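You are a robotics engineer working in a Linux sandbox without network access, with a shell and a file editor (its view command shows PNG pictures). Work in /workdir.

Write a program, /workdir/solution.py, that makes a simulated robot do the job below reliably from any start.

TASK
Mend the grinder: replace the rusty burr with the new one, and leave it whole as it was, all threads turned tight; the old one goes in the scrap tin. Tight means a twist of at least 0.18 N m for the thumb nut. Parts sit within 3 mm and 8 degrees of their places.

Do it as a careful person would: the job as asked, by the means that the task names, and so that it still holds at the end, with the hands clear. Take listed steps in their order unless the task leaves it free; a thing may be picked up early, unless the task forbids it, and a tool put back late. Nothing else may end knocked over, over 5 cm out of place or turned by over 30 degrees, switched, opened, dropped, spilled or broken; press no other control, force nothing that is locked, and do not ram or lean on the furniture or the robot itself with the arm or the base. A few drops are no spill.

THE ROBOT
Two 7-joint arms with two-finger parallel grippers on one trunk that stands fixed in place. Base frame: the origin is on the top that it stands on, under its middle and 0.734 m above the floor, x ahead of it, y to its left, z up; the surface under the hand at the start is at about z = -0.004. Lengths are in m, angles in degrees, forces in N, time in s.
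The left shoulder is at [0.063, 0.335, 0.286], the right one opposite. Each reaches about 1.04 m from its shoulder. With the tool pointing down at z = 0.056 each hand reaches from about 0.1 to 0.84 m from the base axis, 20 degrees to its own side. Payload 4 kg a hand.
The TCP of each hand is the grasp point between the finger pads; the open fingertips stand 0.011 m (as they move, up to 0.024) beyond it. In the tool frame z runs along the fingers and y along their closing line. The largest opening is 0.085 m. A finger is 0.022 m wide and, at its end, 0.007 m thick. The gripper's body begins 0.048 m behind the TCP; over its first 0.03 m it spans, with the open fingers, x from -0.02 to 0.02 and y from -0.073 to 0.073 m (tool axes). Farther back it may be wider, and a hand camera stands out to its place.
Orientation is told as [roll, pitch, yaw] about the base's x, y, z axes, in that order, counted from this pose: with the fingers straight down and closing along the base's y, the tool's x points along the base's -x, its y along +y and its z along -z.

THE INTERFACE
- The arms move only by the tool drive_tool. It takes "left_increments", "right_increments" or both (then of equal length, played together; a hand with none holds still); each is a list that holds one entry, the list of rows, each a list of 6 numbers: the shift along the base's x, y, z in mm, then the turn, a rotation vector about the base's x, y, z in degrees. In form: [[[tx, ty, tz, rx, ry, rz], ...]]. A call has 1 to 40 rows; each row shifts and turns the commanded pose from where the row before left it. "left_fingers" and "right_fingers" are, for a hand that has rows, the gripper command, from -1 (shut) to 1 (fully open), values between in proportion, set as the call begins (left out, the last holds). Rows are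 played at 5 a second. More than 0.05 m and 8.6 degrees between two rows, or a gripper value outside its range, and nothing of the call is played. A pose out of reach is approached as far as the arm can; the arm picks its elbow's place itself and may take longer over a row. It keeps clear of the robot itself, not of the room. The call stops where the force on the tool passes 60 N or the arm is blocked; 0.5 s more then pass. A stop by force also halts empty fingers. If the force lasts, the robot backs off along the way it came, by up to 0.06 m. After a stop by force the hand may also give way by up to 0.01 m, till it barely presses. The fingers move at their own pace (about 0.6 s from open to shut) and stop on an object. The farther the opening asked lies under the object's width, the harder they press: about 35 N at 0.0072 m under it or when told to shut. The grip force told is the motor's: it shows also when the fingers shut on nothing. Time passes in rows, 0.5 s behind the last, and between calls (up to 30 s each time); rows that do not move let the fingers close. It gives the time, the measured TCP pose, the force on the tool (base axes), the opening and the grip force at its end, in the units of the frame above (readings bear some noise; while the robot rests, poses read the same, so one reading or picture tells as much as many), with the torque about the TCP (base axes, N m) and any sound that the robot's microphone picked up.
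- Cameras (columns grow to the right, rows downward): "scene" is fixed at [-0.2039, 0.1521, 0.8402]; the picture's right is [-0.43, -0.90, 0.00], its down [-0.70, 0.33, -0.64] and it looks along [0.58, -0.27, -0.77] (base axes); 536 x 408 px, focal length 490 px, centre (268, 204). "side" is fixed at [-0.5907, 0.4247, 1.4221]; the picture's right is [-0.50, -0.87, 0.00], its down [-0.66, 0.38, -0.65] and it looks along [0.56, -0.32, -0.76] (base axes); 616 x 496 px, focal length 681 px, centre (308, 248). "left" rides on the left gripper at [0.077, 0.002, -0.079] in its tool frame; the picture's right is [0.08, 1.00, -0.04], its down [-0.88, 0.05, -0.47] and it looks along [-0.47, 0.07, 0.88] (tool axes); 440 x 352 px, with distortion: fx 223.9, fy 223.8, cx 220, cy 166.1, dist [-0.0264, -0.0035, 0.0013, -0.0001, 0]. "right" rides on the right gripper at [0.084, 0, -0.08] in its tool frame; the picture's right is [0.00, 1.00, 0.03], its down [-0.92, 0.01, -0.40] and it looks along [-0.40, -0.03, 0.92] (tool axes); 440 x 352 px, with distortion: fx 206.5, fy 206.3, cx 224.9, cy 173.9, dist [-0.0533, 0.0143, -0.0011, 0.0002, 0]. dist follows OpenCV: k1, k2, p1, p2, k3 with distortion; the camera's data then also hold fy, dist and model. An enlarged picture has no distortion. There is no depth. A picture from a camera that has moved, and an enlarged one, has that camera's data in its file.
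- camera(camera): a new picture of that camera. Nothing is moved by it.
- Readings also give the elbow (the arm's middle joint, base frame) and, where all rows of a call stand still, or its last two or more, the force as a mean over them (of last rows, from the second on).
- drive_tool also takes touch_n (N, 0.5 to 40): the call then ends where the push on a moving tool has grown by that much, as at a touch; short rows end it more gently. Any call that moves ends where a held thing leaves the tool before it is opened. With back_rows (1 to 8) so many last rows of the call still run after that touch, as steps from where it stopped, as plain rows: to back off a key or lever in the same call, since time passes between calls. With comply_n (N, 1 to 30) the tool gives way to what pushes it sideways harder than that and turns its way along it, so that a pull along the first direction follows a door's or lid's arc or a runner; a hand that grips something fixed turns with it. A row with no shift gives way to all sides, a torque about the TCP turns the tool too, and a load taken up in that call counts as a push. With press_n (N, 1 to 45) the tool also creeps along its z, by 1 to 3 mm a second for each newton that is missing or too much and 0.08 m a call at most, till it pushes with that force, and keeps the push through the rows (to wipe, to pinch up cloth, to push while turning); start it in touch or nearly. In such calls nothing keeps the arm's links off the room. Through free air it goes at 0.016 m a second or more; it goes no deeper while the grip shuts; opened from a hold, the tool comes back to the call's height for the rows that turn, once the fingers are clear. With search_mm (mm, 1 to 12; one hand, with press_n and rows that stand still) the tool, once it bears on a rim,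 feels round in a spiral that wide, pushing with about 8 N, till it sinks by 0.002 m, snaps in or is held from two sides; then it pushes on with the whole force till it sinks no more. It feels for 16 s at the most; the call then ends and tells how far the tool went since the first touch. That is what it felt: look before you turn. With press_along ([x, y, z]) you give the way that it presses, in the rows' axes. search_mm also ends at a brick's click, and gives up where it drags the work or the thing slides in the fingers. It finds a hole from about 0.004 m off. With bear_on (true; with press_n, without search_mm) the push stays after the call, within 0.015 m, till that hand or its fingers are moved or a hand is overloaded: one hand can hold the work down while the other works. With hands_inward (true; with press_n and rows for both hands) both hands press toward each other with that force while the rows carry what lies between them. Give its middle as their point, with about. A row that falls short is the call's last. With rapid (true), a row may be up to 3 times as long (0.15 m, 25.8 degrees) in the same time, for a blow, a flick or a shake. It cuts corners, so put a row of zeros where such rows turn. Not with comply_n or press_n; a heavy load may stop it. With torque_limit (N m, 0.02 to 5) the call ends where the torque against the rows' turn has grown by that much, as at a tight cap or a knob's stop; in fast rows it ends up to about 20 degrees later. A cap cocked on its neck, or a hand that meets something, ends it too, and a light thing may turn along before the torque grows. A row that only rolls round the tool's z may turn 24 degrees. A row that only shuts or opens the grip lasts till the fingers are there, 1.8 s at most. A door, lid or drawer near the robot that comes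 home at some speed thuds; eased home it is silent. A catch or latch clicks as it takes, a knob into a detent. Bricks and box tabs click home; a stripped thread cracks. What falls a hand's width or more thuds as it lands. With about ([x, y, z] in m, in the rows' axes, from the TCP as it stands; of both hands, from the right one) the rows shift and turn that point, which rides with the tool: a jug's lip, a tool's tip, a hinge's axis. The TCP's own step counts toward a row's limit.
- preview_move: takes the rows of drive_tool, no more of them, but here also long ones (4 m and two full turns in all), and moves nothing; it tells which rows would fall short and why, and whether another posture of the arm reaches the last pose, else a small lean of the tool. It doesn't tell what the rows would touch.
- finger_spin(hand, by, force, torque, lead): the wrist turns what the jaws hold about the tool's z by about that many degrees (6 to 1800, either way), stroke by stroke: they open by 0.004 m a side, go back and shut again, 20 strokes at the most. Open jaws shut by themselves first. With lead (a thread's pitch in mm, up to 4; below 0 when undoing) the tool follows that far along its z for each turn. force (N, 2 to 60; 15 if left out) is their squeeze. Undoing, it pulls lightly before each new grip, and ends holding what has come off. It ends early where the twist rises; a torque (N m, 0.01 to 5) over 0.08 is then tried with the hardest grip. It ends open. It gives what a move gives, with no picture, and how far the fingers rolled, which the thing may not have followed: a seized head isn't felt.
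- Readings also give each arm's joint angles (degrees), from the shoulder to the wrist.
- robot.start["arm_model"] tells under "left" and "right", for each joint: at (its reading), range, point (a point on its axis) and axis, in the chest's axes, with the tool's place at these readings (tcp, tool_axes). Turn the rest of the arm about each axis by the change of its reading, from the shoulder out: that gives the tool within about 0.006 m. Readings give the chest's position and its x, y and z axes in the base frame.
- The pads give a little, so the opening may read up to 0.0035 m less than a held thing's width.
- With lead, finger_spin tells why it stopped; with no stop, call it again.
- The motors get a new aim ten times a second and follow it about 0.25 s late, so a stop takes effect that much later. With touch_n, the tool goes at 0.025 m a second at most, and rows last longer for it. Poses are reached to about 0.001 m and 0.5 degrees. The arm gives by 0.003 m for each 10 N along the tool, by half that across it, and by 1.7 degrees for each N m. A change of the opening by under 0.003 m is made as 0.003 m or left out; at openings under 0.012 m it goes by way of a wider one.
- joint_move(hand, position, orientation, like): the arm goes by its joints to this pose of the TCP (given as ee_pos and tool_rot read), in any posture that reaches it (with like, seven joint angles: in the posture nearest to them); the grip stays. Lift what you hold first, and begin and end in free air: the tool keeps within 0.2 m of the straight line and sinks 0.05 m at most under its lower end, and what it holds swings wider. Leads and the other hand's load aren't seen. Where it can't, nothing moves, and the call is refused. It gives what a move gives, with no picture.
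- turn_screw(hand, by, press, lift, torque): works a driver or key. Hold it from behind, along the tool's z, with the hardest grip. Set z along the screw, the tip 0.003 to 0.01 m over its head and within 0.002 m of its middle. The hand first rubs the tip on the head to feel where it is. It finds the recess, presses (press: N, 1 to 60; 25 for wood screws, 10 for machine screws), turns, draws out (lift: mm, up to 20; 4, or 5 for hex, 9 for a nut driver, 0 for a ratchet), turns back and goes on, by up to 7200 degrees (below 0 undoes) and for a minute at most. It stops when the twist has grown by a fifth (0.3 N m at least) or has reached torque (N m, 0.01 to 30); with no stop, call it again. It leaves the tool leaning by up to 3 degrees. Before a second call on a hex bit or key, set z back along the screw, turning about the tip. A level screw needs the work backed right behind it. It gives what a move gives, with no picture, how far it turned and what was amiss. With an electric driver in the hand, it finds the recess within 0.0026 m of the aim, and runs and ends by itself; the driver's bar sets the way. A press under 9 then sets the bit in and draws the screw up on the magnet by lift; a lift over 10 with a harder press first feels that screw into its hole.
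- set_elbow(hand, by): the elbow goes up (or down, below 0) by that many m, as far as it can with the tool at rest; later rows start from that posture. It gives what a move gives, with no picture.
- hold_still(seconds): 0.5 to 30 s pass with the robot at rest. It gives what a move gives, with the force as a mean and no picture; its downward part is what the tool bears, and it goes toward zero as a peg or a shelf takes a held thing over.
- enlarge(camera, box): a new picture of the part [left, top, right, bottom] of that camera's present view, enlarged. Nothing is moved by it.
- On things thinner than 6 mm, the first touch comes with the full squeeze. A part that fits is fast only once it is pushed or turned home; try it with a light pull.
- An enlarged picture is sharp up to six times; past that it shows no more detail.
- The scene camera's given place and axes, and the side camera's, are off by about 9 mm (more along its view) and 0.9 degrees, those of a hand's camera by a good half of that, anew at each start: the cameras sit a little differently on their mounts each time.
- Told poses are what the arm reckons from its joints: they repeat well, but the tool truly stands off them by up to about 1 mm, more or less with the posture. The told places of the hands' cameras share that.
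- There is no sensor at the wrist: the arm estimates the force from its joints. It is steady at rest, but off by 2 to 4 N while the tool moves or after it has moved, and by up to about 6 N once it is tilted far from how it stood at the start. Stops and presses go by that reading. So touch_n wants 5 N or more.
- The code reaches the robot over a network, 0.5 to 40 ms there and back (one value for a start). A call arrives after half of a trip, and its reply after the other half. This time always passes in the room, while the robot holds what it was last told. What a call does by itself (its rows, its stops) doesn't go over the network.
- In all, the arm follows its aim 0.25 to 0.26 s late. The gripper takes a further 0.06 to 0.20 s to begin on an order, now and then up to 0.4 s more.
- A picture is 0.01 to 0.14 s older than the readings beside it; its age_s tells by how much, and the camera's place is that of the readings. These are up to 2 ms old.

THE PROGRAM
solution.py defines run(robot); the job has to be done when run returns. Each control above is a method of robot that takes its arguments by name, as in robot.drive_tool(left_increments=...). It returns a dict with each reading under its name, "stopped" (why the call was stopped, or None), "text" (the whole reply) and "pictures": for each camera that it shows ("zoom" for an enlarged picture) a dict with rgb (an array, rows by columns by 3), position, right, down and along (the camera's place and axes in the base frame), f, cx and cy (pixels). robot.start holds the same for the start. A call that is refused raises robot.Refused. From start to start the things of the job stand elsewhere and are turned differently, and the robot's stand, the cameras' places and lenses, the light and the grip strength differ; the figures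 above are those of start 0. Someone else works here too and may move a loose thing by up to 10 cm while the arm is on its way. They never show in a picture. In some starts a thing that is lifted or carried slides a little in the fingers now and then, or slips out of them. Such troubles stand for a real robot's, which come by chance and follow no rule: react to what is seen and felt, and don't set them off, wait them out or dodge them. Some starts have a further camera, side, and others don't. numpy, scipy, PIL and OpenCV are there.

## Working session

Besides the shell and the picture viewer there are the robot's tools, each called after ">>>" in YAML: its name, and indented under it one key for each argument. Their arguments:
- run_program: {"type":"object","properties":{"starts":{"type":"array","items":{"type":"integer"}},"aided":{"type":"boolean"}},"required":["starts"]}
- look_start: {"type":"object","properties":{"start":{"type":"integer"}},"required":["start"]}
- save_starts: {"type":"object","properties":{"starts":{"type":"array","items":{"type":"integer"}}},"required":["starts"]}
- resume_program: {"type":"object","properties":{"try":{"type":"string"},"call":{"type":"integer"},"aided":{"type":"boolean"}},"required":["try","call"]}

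Start 0 reads:
time: 0.0
left_ee_pos: [0.3621, 0.1018, 0.4123]
left_tool_rot: [0.0, 0.0, 0.1]
left_contact_force: [-0.1, -0.1, -0.1]
left_ft_torque: [0.01, -0.01, 0.0]
left_gripper_width: 0.0853
left_finger_force: 0.0
left_joint angles: [28.5, 9.4, -10.4, 77.0, 1.7, 93.8, 141.2]
left_elbow: [0.1219, 0.3031, 0.7011]
right_ee_pos: [0.4551, -0.2981, 0.3557]
right_tool_rot: [0.0, -0.1, 0.0]
right_contact_force: [0.0, -0.2, 0.1]
right_ft_torque: [0.04, 0.02, -0.01]
right_gripper_width: 0.0853
right_finger_force: 0.1
right_joint angles: [-44.8, 33.9, -87.2, 83.1, 34.0, 94.1, 141.0]
right_elbow: [0.2151, -0.4999, 0.6389]
chest position: [0.0001, -0.0001, 0.2858]
chest axes: [[1.0, 0.0005, 0.0], [-0.0005, 1.0, 0.0], [0.0, 0.0, 1.0]]
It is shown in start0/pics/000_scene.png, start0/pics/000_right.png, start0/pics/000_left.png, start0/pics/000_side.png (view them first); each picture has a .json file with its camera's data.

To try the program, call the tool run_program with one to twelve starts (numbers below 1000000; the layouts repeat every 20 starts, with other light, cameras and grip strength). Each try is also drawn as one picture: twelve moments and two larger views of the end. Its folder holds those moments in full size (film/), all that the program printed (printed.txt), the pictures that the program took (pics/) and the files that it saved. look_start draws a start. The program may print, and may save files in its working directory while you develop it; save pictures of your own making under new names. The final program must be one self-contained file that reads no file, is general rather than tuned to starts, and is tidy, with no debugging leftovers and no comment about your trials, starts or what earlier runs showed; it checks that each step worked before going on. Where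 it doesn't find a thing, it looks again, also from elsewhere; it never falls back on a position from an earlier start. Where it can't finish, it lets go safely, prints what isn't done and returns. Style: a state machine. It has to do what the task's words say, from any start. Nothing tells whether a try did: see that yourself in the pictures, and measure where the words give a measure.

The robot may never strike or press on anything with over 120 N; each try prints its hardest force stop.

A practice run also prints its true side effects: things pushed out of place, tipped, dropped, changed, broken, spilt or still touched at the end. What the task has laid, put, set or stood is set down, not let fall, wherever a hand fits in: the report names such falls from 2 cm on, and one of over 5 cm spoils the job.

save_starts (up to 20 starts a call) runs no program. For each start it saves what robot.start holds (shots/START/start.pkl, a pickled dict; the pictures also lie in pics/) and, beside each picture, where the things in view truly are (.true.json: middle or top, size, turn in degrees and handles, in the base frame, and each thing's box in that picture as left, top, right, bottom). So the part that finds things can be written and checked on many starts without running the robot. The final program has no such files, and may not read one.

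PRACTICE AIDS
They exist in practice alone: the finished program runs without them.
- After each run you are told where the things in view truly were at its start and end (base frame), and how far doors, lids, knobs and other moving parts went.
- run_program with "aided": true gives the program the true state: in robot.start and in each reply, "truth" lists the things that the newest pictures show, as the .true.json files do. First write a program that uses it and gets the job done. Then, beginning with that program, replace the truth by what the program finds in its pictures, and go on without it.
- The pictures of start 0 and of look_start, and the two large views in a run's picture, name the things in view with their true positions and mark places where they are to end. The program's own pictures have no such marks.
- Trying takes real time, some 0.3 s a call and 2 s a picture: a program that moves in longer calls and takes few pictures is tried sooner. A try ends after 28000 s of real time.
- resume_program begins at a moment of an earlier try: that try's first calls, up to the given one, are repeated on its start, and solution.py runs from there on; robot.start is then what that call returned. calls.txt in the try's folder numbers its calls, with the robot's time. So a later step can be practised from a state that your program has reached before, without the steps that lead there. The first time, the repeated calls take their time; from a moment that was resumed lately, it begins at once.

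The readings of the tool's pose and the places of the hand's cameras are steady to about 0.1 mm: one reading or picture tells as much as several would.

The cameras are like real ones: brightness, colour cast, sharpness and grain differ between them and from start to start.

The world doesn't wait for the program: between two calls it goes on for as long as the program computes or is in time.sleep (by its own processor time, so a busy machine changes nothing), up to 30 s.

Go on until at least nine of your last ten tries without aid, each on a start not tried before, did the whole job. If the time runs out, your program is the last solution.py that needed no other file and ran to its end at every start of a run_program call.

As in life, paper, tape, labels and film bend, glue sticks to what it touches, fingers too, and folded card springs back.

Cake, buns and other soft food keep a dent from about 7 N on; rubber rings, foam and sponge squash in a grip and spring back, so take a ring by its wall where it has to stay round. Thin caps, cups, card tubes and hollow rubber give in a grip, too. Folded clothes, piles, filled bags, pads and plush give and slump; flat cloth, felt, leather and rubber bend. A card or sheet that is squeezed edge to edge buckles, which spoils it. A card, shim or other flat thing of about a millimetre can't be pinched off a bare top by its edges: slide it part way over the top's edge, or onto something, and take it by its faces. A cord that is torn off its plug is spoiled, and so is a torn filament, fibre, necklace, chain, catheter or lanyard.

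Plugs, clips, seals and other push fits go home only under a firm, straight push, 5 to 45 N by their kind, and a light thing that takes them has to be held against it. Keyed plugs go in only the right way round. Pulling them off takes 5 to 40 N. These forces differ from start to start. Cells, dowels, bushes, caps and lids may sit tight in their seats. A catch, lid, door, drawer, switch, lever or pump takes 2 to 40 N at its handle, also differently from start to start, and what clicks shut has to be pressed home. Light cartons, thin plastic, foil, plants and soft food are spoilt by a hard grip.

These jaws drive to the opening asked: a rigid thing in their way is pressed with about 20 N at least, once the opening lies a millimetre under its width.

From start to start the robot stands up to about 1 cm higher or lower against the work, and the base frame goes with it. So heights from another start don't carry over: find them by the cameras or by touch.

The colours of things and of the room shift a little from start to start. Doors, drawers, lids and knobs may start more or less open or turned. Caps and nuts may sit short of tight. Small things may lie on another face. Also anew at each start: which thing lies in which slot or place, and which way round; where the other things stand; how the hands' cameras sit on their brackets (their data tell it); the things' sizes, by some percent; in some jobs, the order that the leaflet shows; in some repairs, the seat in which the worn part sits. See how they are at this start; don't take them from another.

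```bash
cd /workdir && ls -laR . | head -50 && cat start0/pics/*.json
```

```text
.:
total 16
drwxr-xr-x  4 agent agent 4096 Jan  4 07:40 .
drwxr-xr-x 22 root  root  4096 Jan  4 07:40 ..
drwxr-xr-x  2 agent agent 4096 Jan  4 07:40 pics
drwxr-xr-x  3 agent agent 4096 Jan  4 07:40 start0

./pics:
total 8
drwxr-xr-x 2 agent agent 4096 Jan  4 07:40 .
drwxr-xr-x 4 agent agent 4096 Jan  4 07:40 ..

./start0:
total 12
drwxr-xr-x 3 agent agent 4096 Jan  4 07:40 .
drwxr-xr-x 4 agent agent 4096 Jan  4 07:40 ..
drwxr-xr-x 2 agent agent 4096 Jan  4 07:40 pics

./start0/pics:
total 1432
drwxr-xr-x 2 agent agent   4096 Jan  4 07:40 .
drwxr-xr-x 3 agent agent   4096 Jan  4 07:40 ..
-rw-r--r-- 1 agent agent    278 Jan  1  1970 000_left.json
-rw-r--r-- 1 agent agent 254052 Jan  1  1970 000_left.png
-rw-r--r-- 1 agent agent    278 Jan  1  1970 000_right.json
-rw-r--r-- 1 agent agent 253193 Jan  1  1970 000_right.png
-rw-r--r-- 1 agent agent    198 Jan  1  1970 000_scene.json
-rw-r--r-- 1 agent agent 405207 Jan  1  1970 000_scene.png
-rw-r--r-- 1 agent agent    199 Jan  1  1970 000_side.json
-rw-r--r-- 1 agent agent 520881 Jan  1  1970 000_side.png
{"position": [0.2856, 0.1028, 0.4917], "right": [-0.0792, 0.9962, 0.0372], "down": [0.8788, 0.0521, 0.4744], "along": [0.4706, 0.0703, -0.8796], "f": 223.9, "cx": 220.0, "cy": 166.1, "fy": 223.8, "dist": [-0.0264, -0.0035, 0.0013, -0.0001, 0], "model": "radial", "age_s": 0.046}{"position": [0.3717, -0.2988, 0.4343], "right": [-0.0029, 0.9996, -0.0275], "down": [0.9166, 0.0137, 0.3997], "along": [0.3999, -0.024, -0.9162], "f": 206.5, "cx": 224.9, "cy": 173.9, "fy": 206.3, "dist": [-0.0533, 0.0143, -0.0011, 0.0002, 0], "model": "radial", "age_s": 0.03}{"position": [-0.2039, 0.1521, 0.8402], "right": [-0.4257, -0.9048, 0.0], "down": [-0.6953, 0.3271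, -0.64], "along": [0.5791, -0.2725, -0.7684], "f": 489.5, "cx": 268.0, "cy": 204.0, "age_s": 0.025}{"position": [-0.5907, 0.4247, 1.4221], "right": [-0.4973, -0.8676, 0.0], "down": [-0.6616, 0.3792, -0.647], "along": [0.5613, -0.3217, -0.7625], "f": 681.4, "cx": 308.0, "cy": 248.0, "age_s": 0.027}
```

View /workdir/start0/pics/000_scene.png

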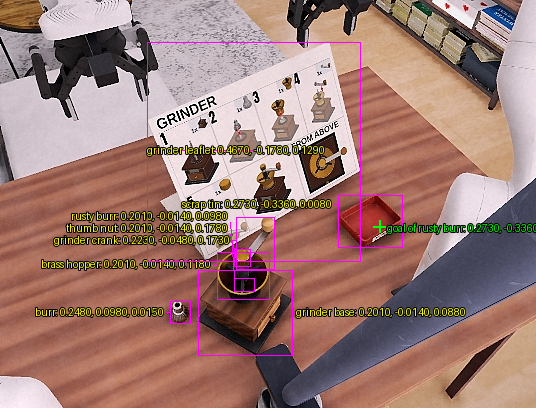

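View /workdir/start0/pics/000_right.png

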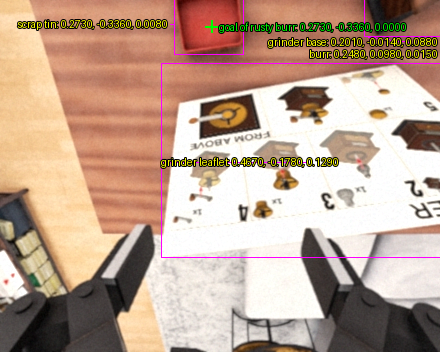

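View /workdir/start0/pics/000_left.png

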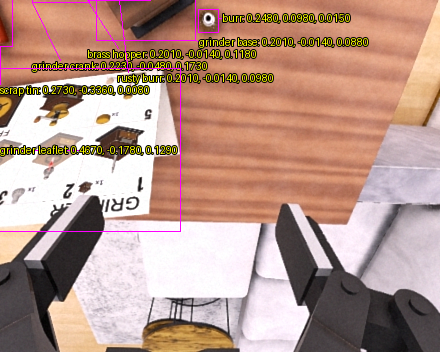

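View /workdir/start0/pics/000_side.png

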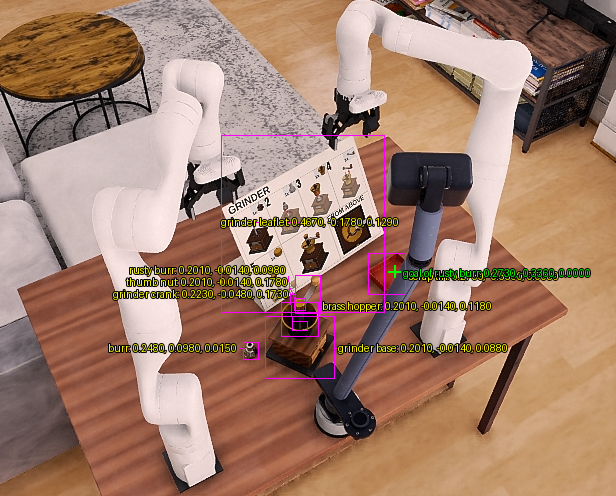

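>>> save_starts:
  starts: [0,1,2,3,4,5,6,7,8,9,10,11,12,13,14,15,16,17,18,19]

```text
shots/0: start.pkl, pics/000_scene.true.json, pics/000_right.true.json, pics/000_left.true.json, pics/000_side.true.json
shots/1: start.pkl, pics/000_scene.true.json, pics/000_right.true.json, pics/000_left.true.json, pics/000_side.true.json
shots/2: start.pkl, pics/000_scene.true.json, pics/000_right.true.json, pics/000_left.true.json, pics/000_side.true.json
shots/3: start.pkl, pics/000_scene.true.json, pics/000_right.true.json, pics/000_left.true.json, pics/000_side.true.json
shots/4: start.pkl, pics/000_scene.true.json, pics/000_right.true.json, pics/000_left.true.json, pics/000_side.true.json
shots/5: start.pkl, pics/000_scene.true.json, pics/000_right.true.json, pics/000_left.true.json, pics/000_side.true.json
shots/6: start.pkl, pics/000_scene.true.json, pics/000_right.true.json, pics/000_left.true.json, pics/000_side.true.json
shots/7: start.pkl, pics/000_scene.true.json, pics/000_right.true.json, pics/000_left.true.json, pics/000_side.true.json
shots/8: start.pkl, pics/000_scene.true.json, pics/000_right.true.json, pics/000_left.true.json, pics/000_side.true.json
shots/9: start.pkl, pics/000_scene.true.json, pics/000_right.true.json, pics/000_left.true.json, pics/000_side.true.json
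shots/10: start.pkl, pics/000_scene.true.json, pics/000_right.true.json, pics/000_left.true.json, pics/000_side.true.json
shots/11: start.pkl, pics/000_scene.true.json, pics/000_right.true.json, pics/000_left.true.json, pics/000_side.true.json
shots/12: start.pkl, pics/000_scene.true.json, pics/000_right.true.json, pics/000_left.true.json, pics/000_side.true.json
shots/13: start.pkl, pics/000_scene.true.json, pics/000_right.true.json, pics/000_left.true.json, pics/000_side.true.json
shots/14: start.pkl, pics/000_scene.true.json, pics/000_right.true.json, pics/000_left.true.json, pics/000_side.true.json
shots/15: start.pkl, pics/000_scene.true.json, pics/000_right.true.json, pics/000_left.true.json, pics/000_side.true.json
shots/16: start.pkl, pics/000_scene.true.json, pics/000_right.true.json, pics/000_left.true.json, pics/000_side.true.json
shots/17: start.pkl, pics/000_scene.true.json, pics/000_right.true.json, pics/000_left.true.json, pics/000_side.true.json
shots/18: start.pkl, pics/000_scene.true.json, pics/000_right.true.json, pics/000_left.true.json, pics/000_side.true.json
shots/19: start.pkl, pics/000_scene.true.json, pics/000_right.true.json, pics/000_left.true.json, pics/000_side.true.json
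```

```bash
cd /workdir && cat shots/0/pics/000_scene.true.json; echo; python3 -c "
import pickle
d=pickle.load(open('shots/0/start.pkl','rb'))
for k,v in d.items():
    if k!='pictures': print(k,':',v)
for k,v in d['pictures'].items(): print(k,{a:(b if a!='rgb' else b.shape) for a,b in v.items()})
"; nproc; free -g; python3 --version; python3 -c "import cv2,scipy,numpy;print(cv2.__version__,scipy.__version__,numpy.__version__)"; pip list 2>/dev/null
```

```text
{"time_s": 0.0, "things": [{"name": "grinder base", "centre": [0.201, -0.014, 0.088], "size": [0.127, 0.127, 0.184], "yaw": -57.0, "tilt": 0, "foot_top_z": [-0.004, 0.181], "box": [198, 270, 292, 355]}, {"name": "burr", "centre": [0.248, 0.098, 0.015], "size": [0.035, 0.035, 0.038], "yaw": -84.0, "tilt": 0, "foot_top_z": [-0.004, 0.034], "box": [170, 301, 190, 323]}, {"name": "brass hopper", "centre": [0.201, -0.014, 0.118], "size": [0.085, 0.085, 0.078], "yaw": -57.0, "tilt": 0, "foot_top_z": [0.079, 0.158], "box": [217, 252, 269, 299]}, {"name": "grinder crank", "centre": [0.223, -0.048, 0.173], "size": [0.099, 0.022, 0.03], "yaw": -57.0, "tilt": 0, "foot_top_z": [0.158, 0.188], "box": [236, 217, 274, 269]}, {"name": "thumb nut", "centre": [0.201, -0.014, 0.178], "size": [0.025, 0.025, 0.018], "yaw": -57.0, "tilt": 0, "foot_top_z": [0.169, 0.187], "box": [234, 249, 250, 266]}, {"name": "rusty burr", "centre": [0.201, -0.014, 0.098], "size": [0.035, 0.035, 0.038], "yaw": -57.0, "tilt": 0, "foot_top_z": [0.079, 0.117], "box": [234, 278, 254, 291]}, {"name": "scrap", "top": [0.273, -0.336, 0.0], "size": [0.101, 0.079], "yaw": -83.0}, {"name": "grinder leaflet", "centre": [0.467, -0.178, 0.129], "size": [0.42, 0.193, 0.265], "yaw": -80.0, "tilt": 0, "foot_top_z": [-0.004, 0.262], "box": [147, 42, 360, 261]}, {"name":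 "scrap tin", "centre": [0.273, -0.336, 0.008], "size": [0.107, 0.085, 0.024], "yaw": -83.0, "tilt": 0, "foot_top_z": [-0.004, 0.02], "box": [338, 195, 402, 247]}]}
stopped : None
text : time: 0.0
left_ee_pos: [0.3621, 0.1018, 0.4123]
left_tool_rot: [0.0, 0.0, 0.1]
left_contact_force: [-0.1, -0.1, -0.1]
left_ft_torque: [0.01, -0.01, 0.0]
left_gripper_width: 0.0853
left_finger_force: 0.0
left_joint angles: [28.5, 9.4, -10.4, 77.0, 1.7, 93.8, 141.2]
left_elbow: [0.1219, 0.3031, 0.7011]
right_ee_pos: [0.4551, -0.2981, 0.3557]
right_tool_rot: [0.0, -0.1, 0.0]
right_contact_force: [0.0, -0.2, 0.1]
right_ft_torque: [0.04, 0.02, -0.01]
right_gripper_width: 0.0853
right_finger_force: 0.1
right_joint angles: [-44.8, 33.9, -87.2, 83.1, 34.0, 94.1, 141.0]
right_elbow: [0.2151, -0.4999, 0.6389]
chest position: [0.0001, -0.0001, 0.2858]
chest axes: [[1.0, 0.0005, 0.0], [-0.0005, 1.0, 0.0], [0.0, 0.0, 1.0]]
time : 0.0
left_ee_pos : [0.3621, 0.1018, 0.4123]
left_tool_rot : [0.0, 0.0, 0.1]
left_contact_force : [-0.1, -0.1, -0.1]
left_ft_torque : [0.01, -0.01, 0.0]
left_gripper_width : 0.0853
left_finger_force : 0.0
left_joint angles : [28.5, 9.4, -10.4, 77.0, 1.7, 93.8, 141.2]
left_elbow : [0.1219, 0.3031, 0.7011]
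right_ee_pos : [0.4551, -0.2981, 0.3557]
right_tool_rot : [0.0, -0.1, 0.0]
right_contact_force : [0.0, -0.2, 0.1]
right_ft_torque : [0.04, 0.02, -0.01]
right_gripper_width : 0.0853
right_finger_force : 0.1
right_joint angles : [-44.8, 33.9, -87.2, 83.1, 34.0, 94.1, 141.0]
right_elbow : [0.2151, -0.4999, 0.6389]
chest position : [0.0001, -0.0001, 0.2858]
chest axes : [[1.0, 0.0005, 0.0], [-0.0005, 1.0, 0.0], [0.0, 0.0, 1.0]]
arm_model : {'left': {'at': [28.49, 9.37, -10.44, 77.04, 1.7, 93.79, 141.24], 'range': [[-175.0, 175.0], [-126.0, 126.0], [-175.0, 175.0], [2.0, 145.0], [-175.0, 175.0], [-117.0, 117.0], [-175.0, 175.0]], 'point': [[0.06, 0.33, -0.1283], [0.0626, 0.3347, 0.0], [0.0957, 0.324, 0.2076], [0.1218, 0.3027, 0.4154], [0.2802, 0.1677, 0.4291], [0.3626, 0.1015, 0.436], [0.3624, 0.1015, 0.2686]], 'axis': [[0.0, 0.0, -1.0], [0.4769, 0.8789, 0.0], [0.1431, -0.0777, 0.9867], [0.6262, 0.7791, -0.0295], [0.779, -0.6237, 0.0651], [0.625, 0.7806, 0.0], [-0.0007, 0.0006, -1.0]], 'slides': [False, False, False, False, False, False, False], 'tcp': [0.3623, 0.1016, 0.1265], 'tool_axes': [[-1.0, -0.0013, 0.0007], [-0.0013, 1.0, 0.0006], [-0.0007, 0.0006, -1.0]]}, 'right': {'at': [-44.83, 33.86, -87.18, 83.09, 33.95, 94.11, 141.01], 'range': [[-175.0, 175.0], [-126.0, 126.0], [-175.0, 175.0], [2.0, 145.0], [-175.0, 175.0], [-117.0, 117.0], [-175.0, 175.0]], 'point': [[0.06, -0.33, -0.1283], [0.0562, -0.3338, 0.0], [0.1348, -0.421, 0.1747], [0.2144, -0.4997, 0.353], [0.3725, -0.365, 0.3717], [0.4546, -0.2984, 0.3794], [0.4547, -0.2982, 0.2119]], 'axis': [[0.0, 0.0, 1.0], [0.705, 0.7092, 0.0], [-0.3951, 0.3928, -0.8304], [-0.5535, 0.6197, 0.5565], [-0.7754, -0.6273, -0.0727], [-0.6289, 0.7775, -0.0006], [-0.0012, -0.0001, 1.0]], 'slides': [False, False, False, False, False, False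, False], 'tcp': [0.4548, -0.2982, 0.0699], 'tool_axes': [[-1.0, 0.0003, -0.0012], [0.0003, 1.0, 0.0001], [0.0012, 0.0001, -1.0]]}}
scene {'position': array([-0.2039,  0.1521,  0.8402]), 'right': array([-0.4257, -0.9048,  0.    ]), 'down': array([-0.6953,  0.3271, -0.64  ]), 'along': array([ 0.5791, -0.2725, -0.7684]), 'f': 489.5, 'cx': 268.0, 'cy': 204.0, 'age_s': 0.025, 'rgb': (408, 536, 3)}
right {'position': array([ 0.3717, -0.2988,  0.4343]), 'right': array([-0.0029,  0.9996, -0.0275]), 'down': array([0.9166, 0.0137, 0.3997]), 'along': array([ 0.3999, -0.024 , -0.9162]), 'f': 206.5, 'cx': 224.9, 'cy': 173.9, 'fy': 206.3, 'dist': array([-0.0533,  0.0143, -0.0011,  0.0002,  0.    ]), 'model': 'radial', 'age_s': 0.03, 'rgb': (352, 440, 3)}
left {'position': array([0.2856, 0.1028, 0.4917]), 'right': array([-0.0792,  0.9962,  0.0372]), 'down': array([0.8788, 0.0521, 0.4744]), 'along': array([ 0.4706,  0.0703, -0.8796]), 'f': 223.9, 'cx': 220.0, 'cy': 166.1, 'fy': 223.8, 'dist': array([-0.0264, -0.0035,  0.0013, -0.0001,  0.    ]), 'model': 'radial', 'age_s': 0.046, 'rgb': (352, 440, 3)}
side {'position': array([-0.5907,  0.4247,  1.4221]), 'right': array([-0.4973, -0.8676,  0.    ]), 'down': array([-0.6616,  0.3792, -0.647 ]), 'along': array([ 0.5613, -0.3217, -0.7625]), 'f': 681.4, 'cx': 308.0, 'cy': 248.0, 'age_s': 0.027, 'rgb': (496, 616, 3)}
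2
               total        used        free      shared  buff/cache   available
Mem:               3           0           3           0           0           3
Swap:              0           0           0
Python 3.13.15
4.12.0 1.16.1 2.3.5
```

```bash
cd /workdir && python3 -c "
from PIL import Image
import numpy as np
for b in range(2):
    ims=[Image.open(f'shots/{i}/pics/000_scene.png') for i in range(b*10,b*10+10)]
    W,H=ims[0].size
    m=Image.new('RGB',(W*4,H*3))
    for i,im in enumerate(ims): m.paste(im,((i%4)*W,(i//4)*H))
    m.save(f'pics/m_scene{b}.png')
"
```

```text
(no output)
```

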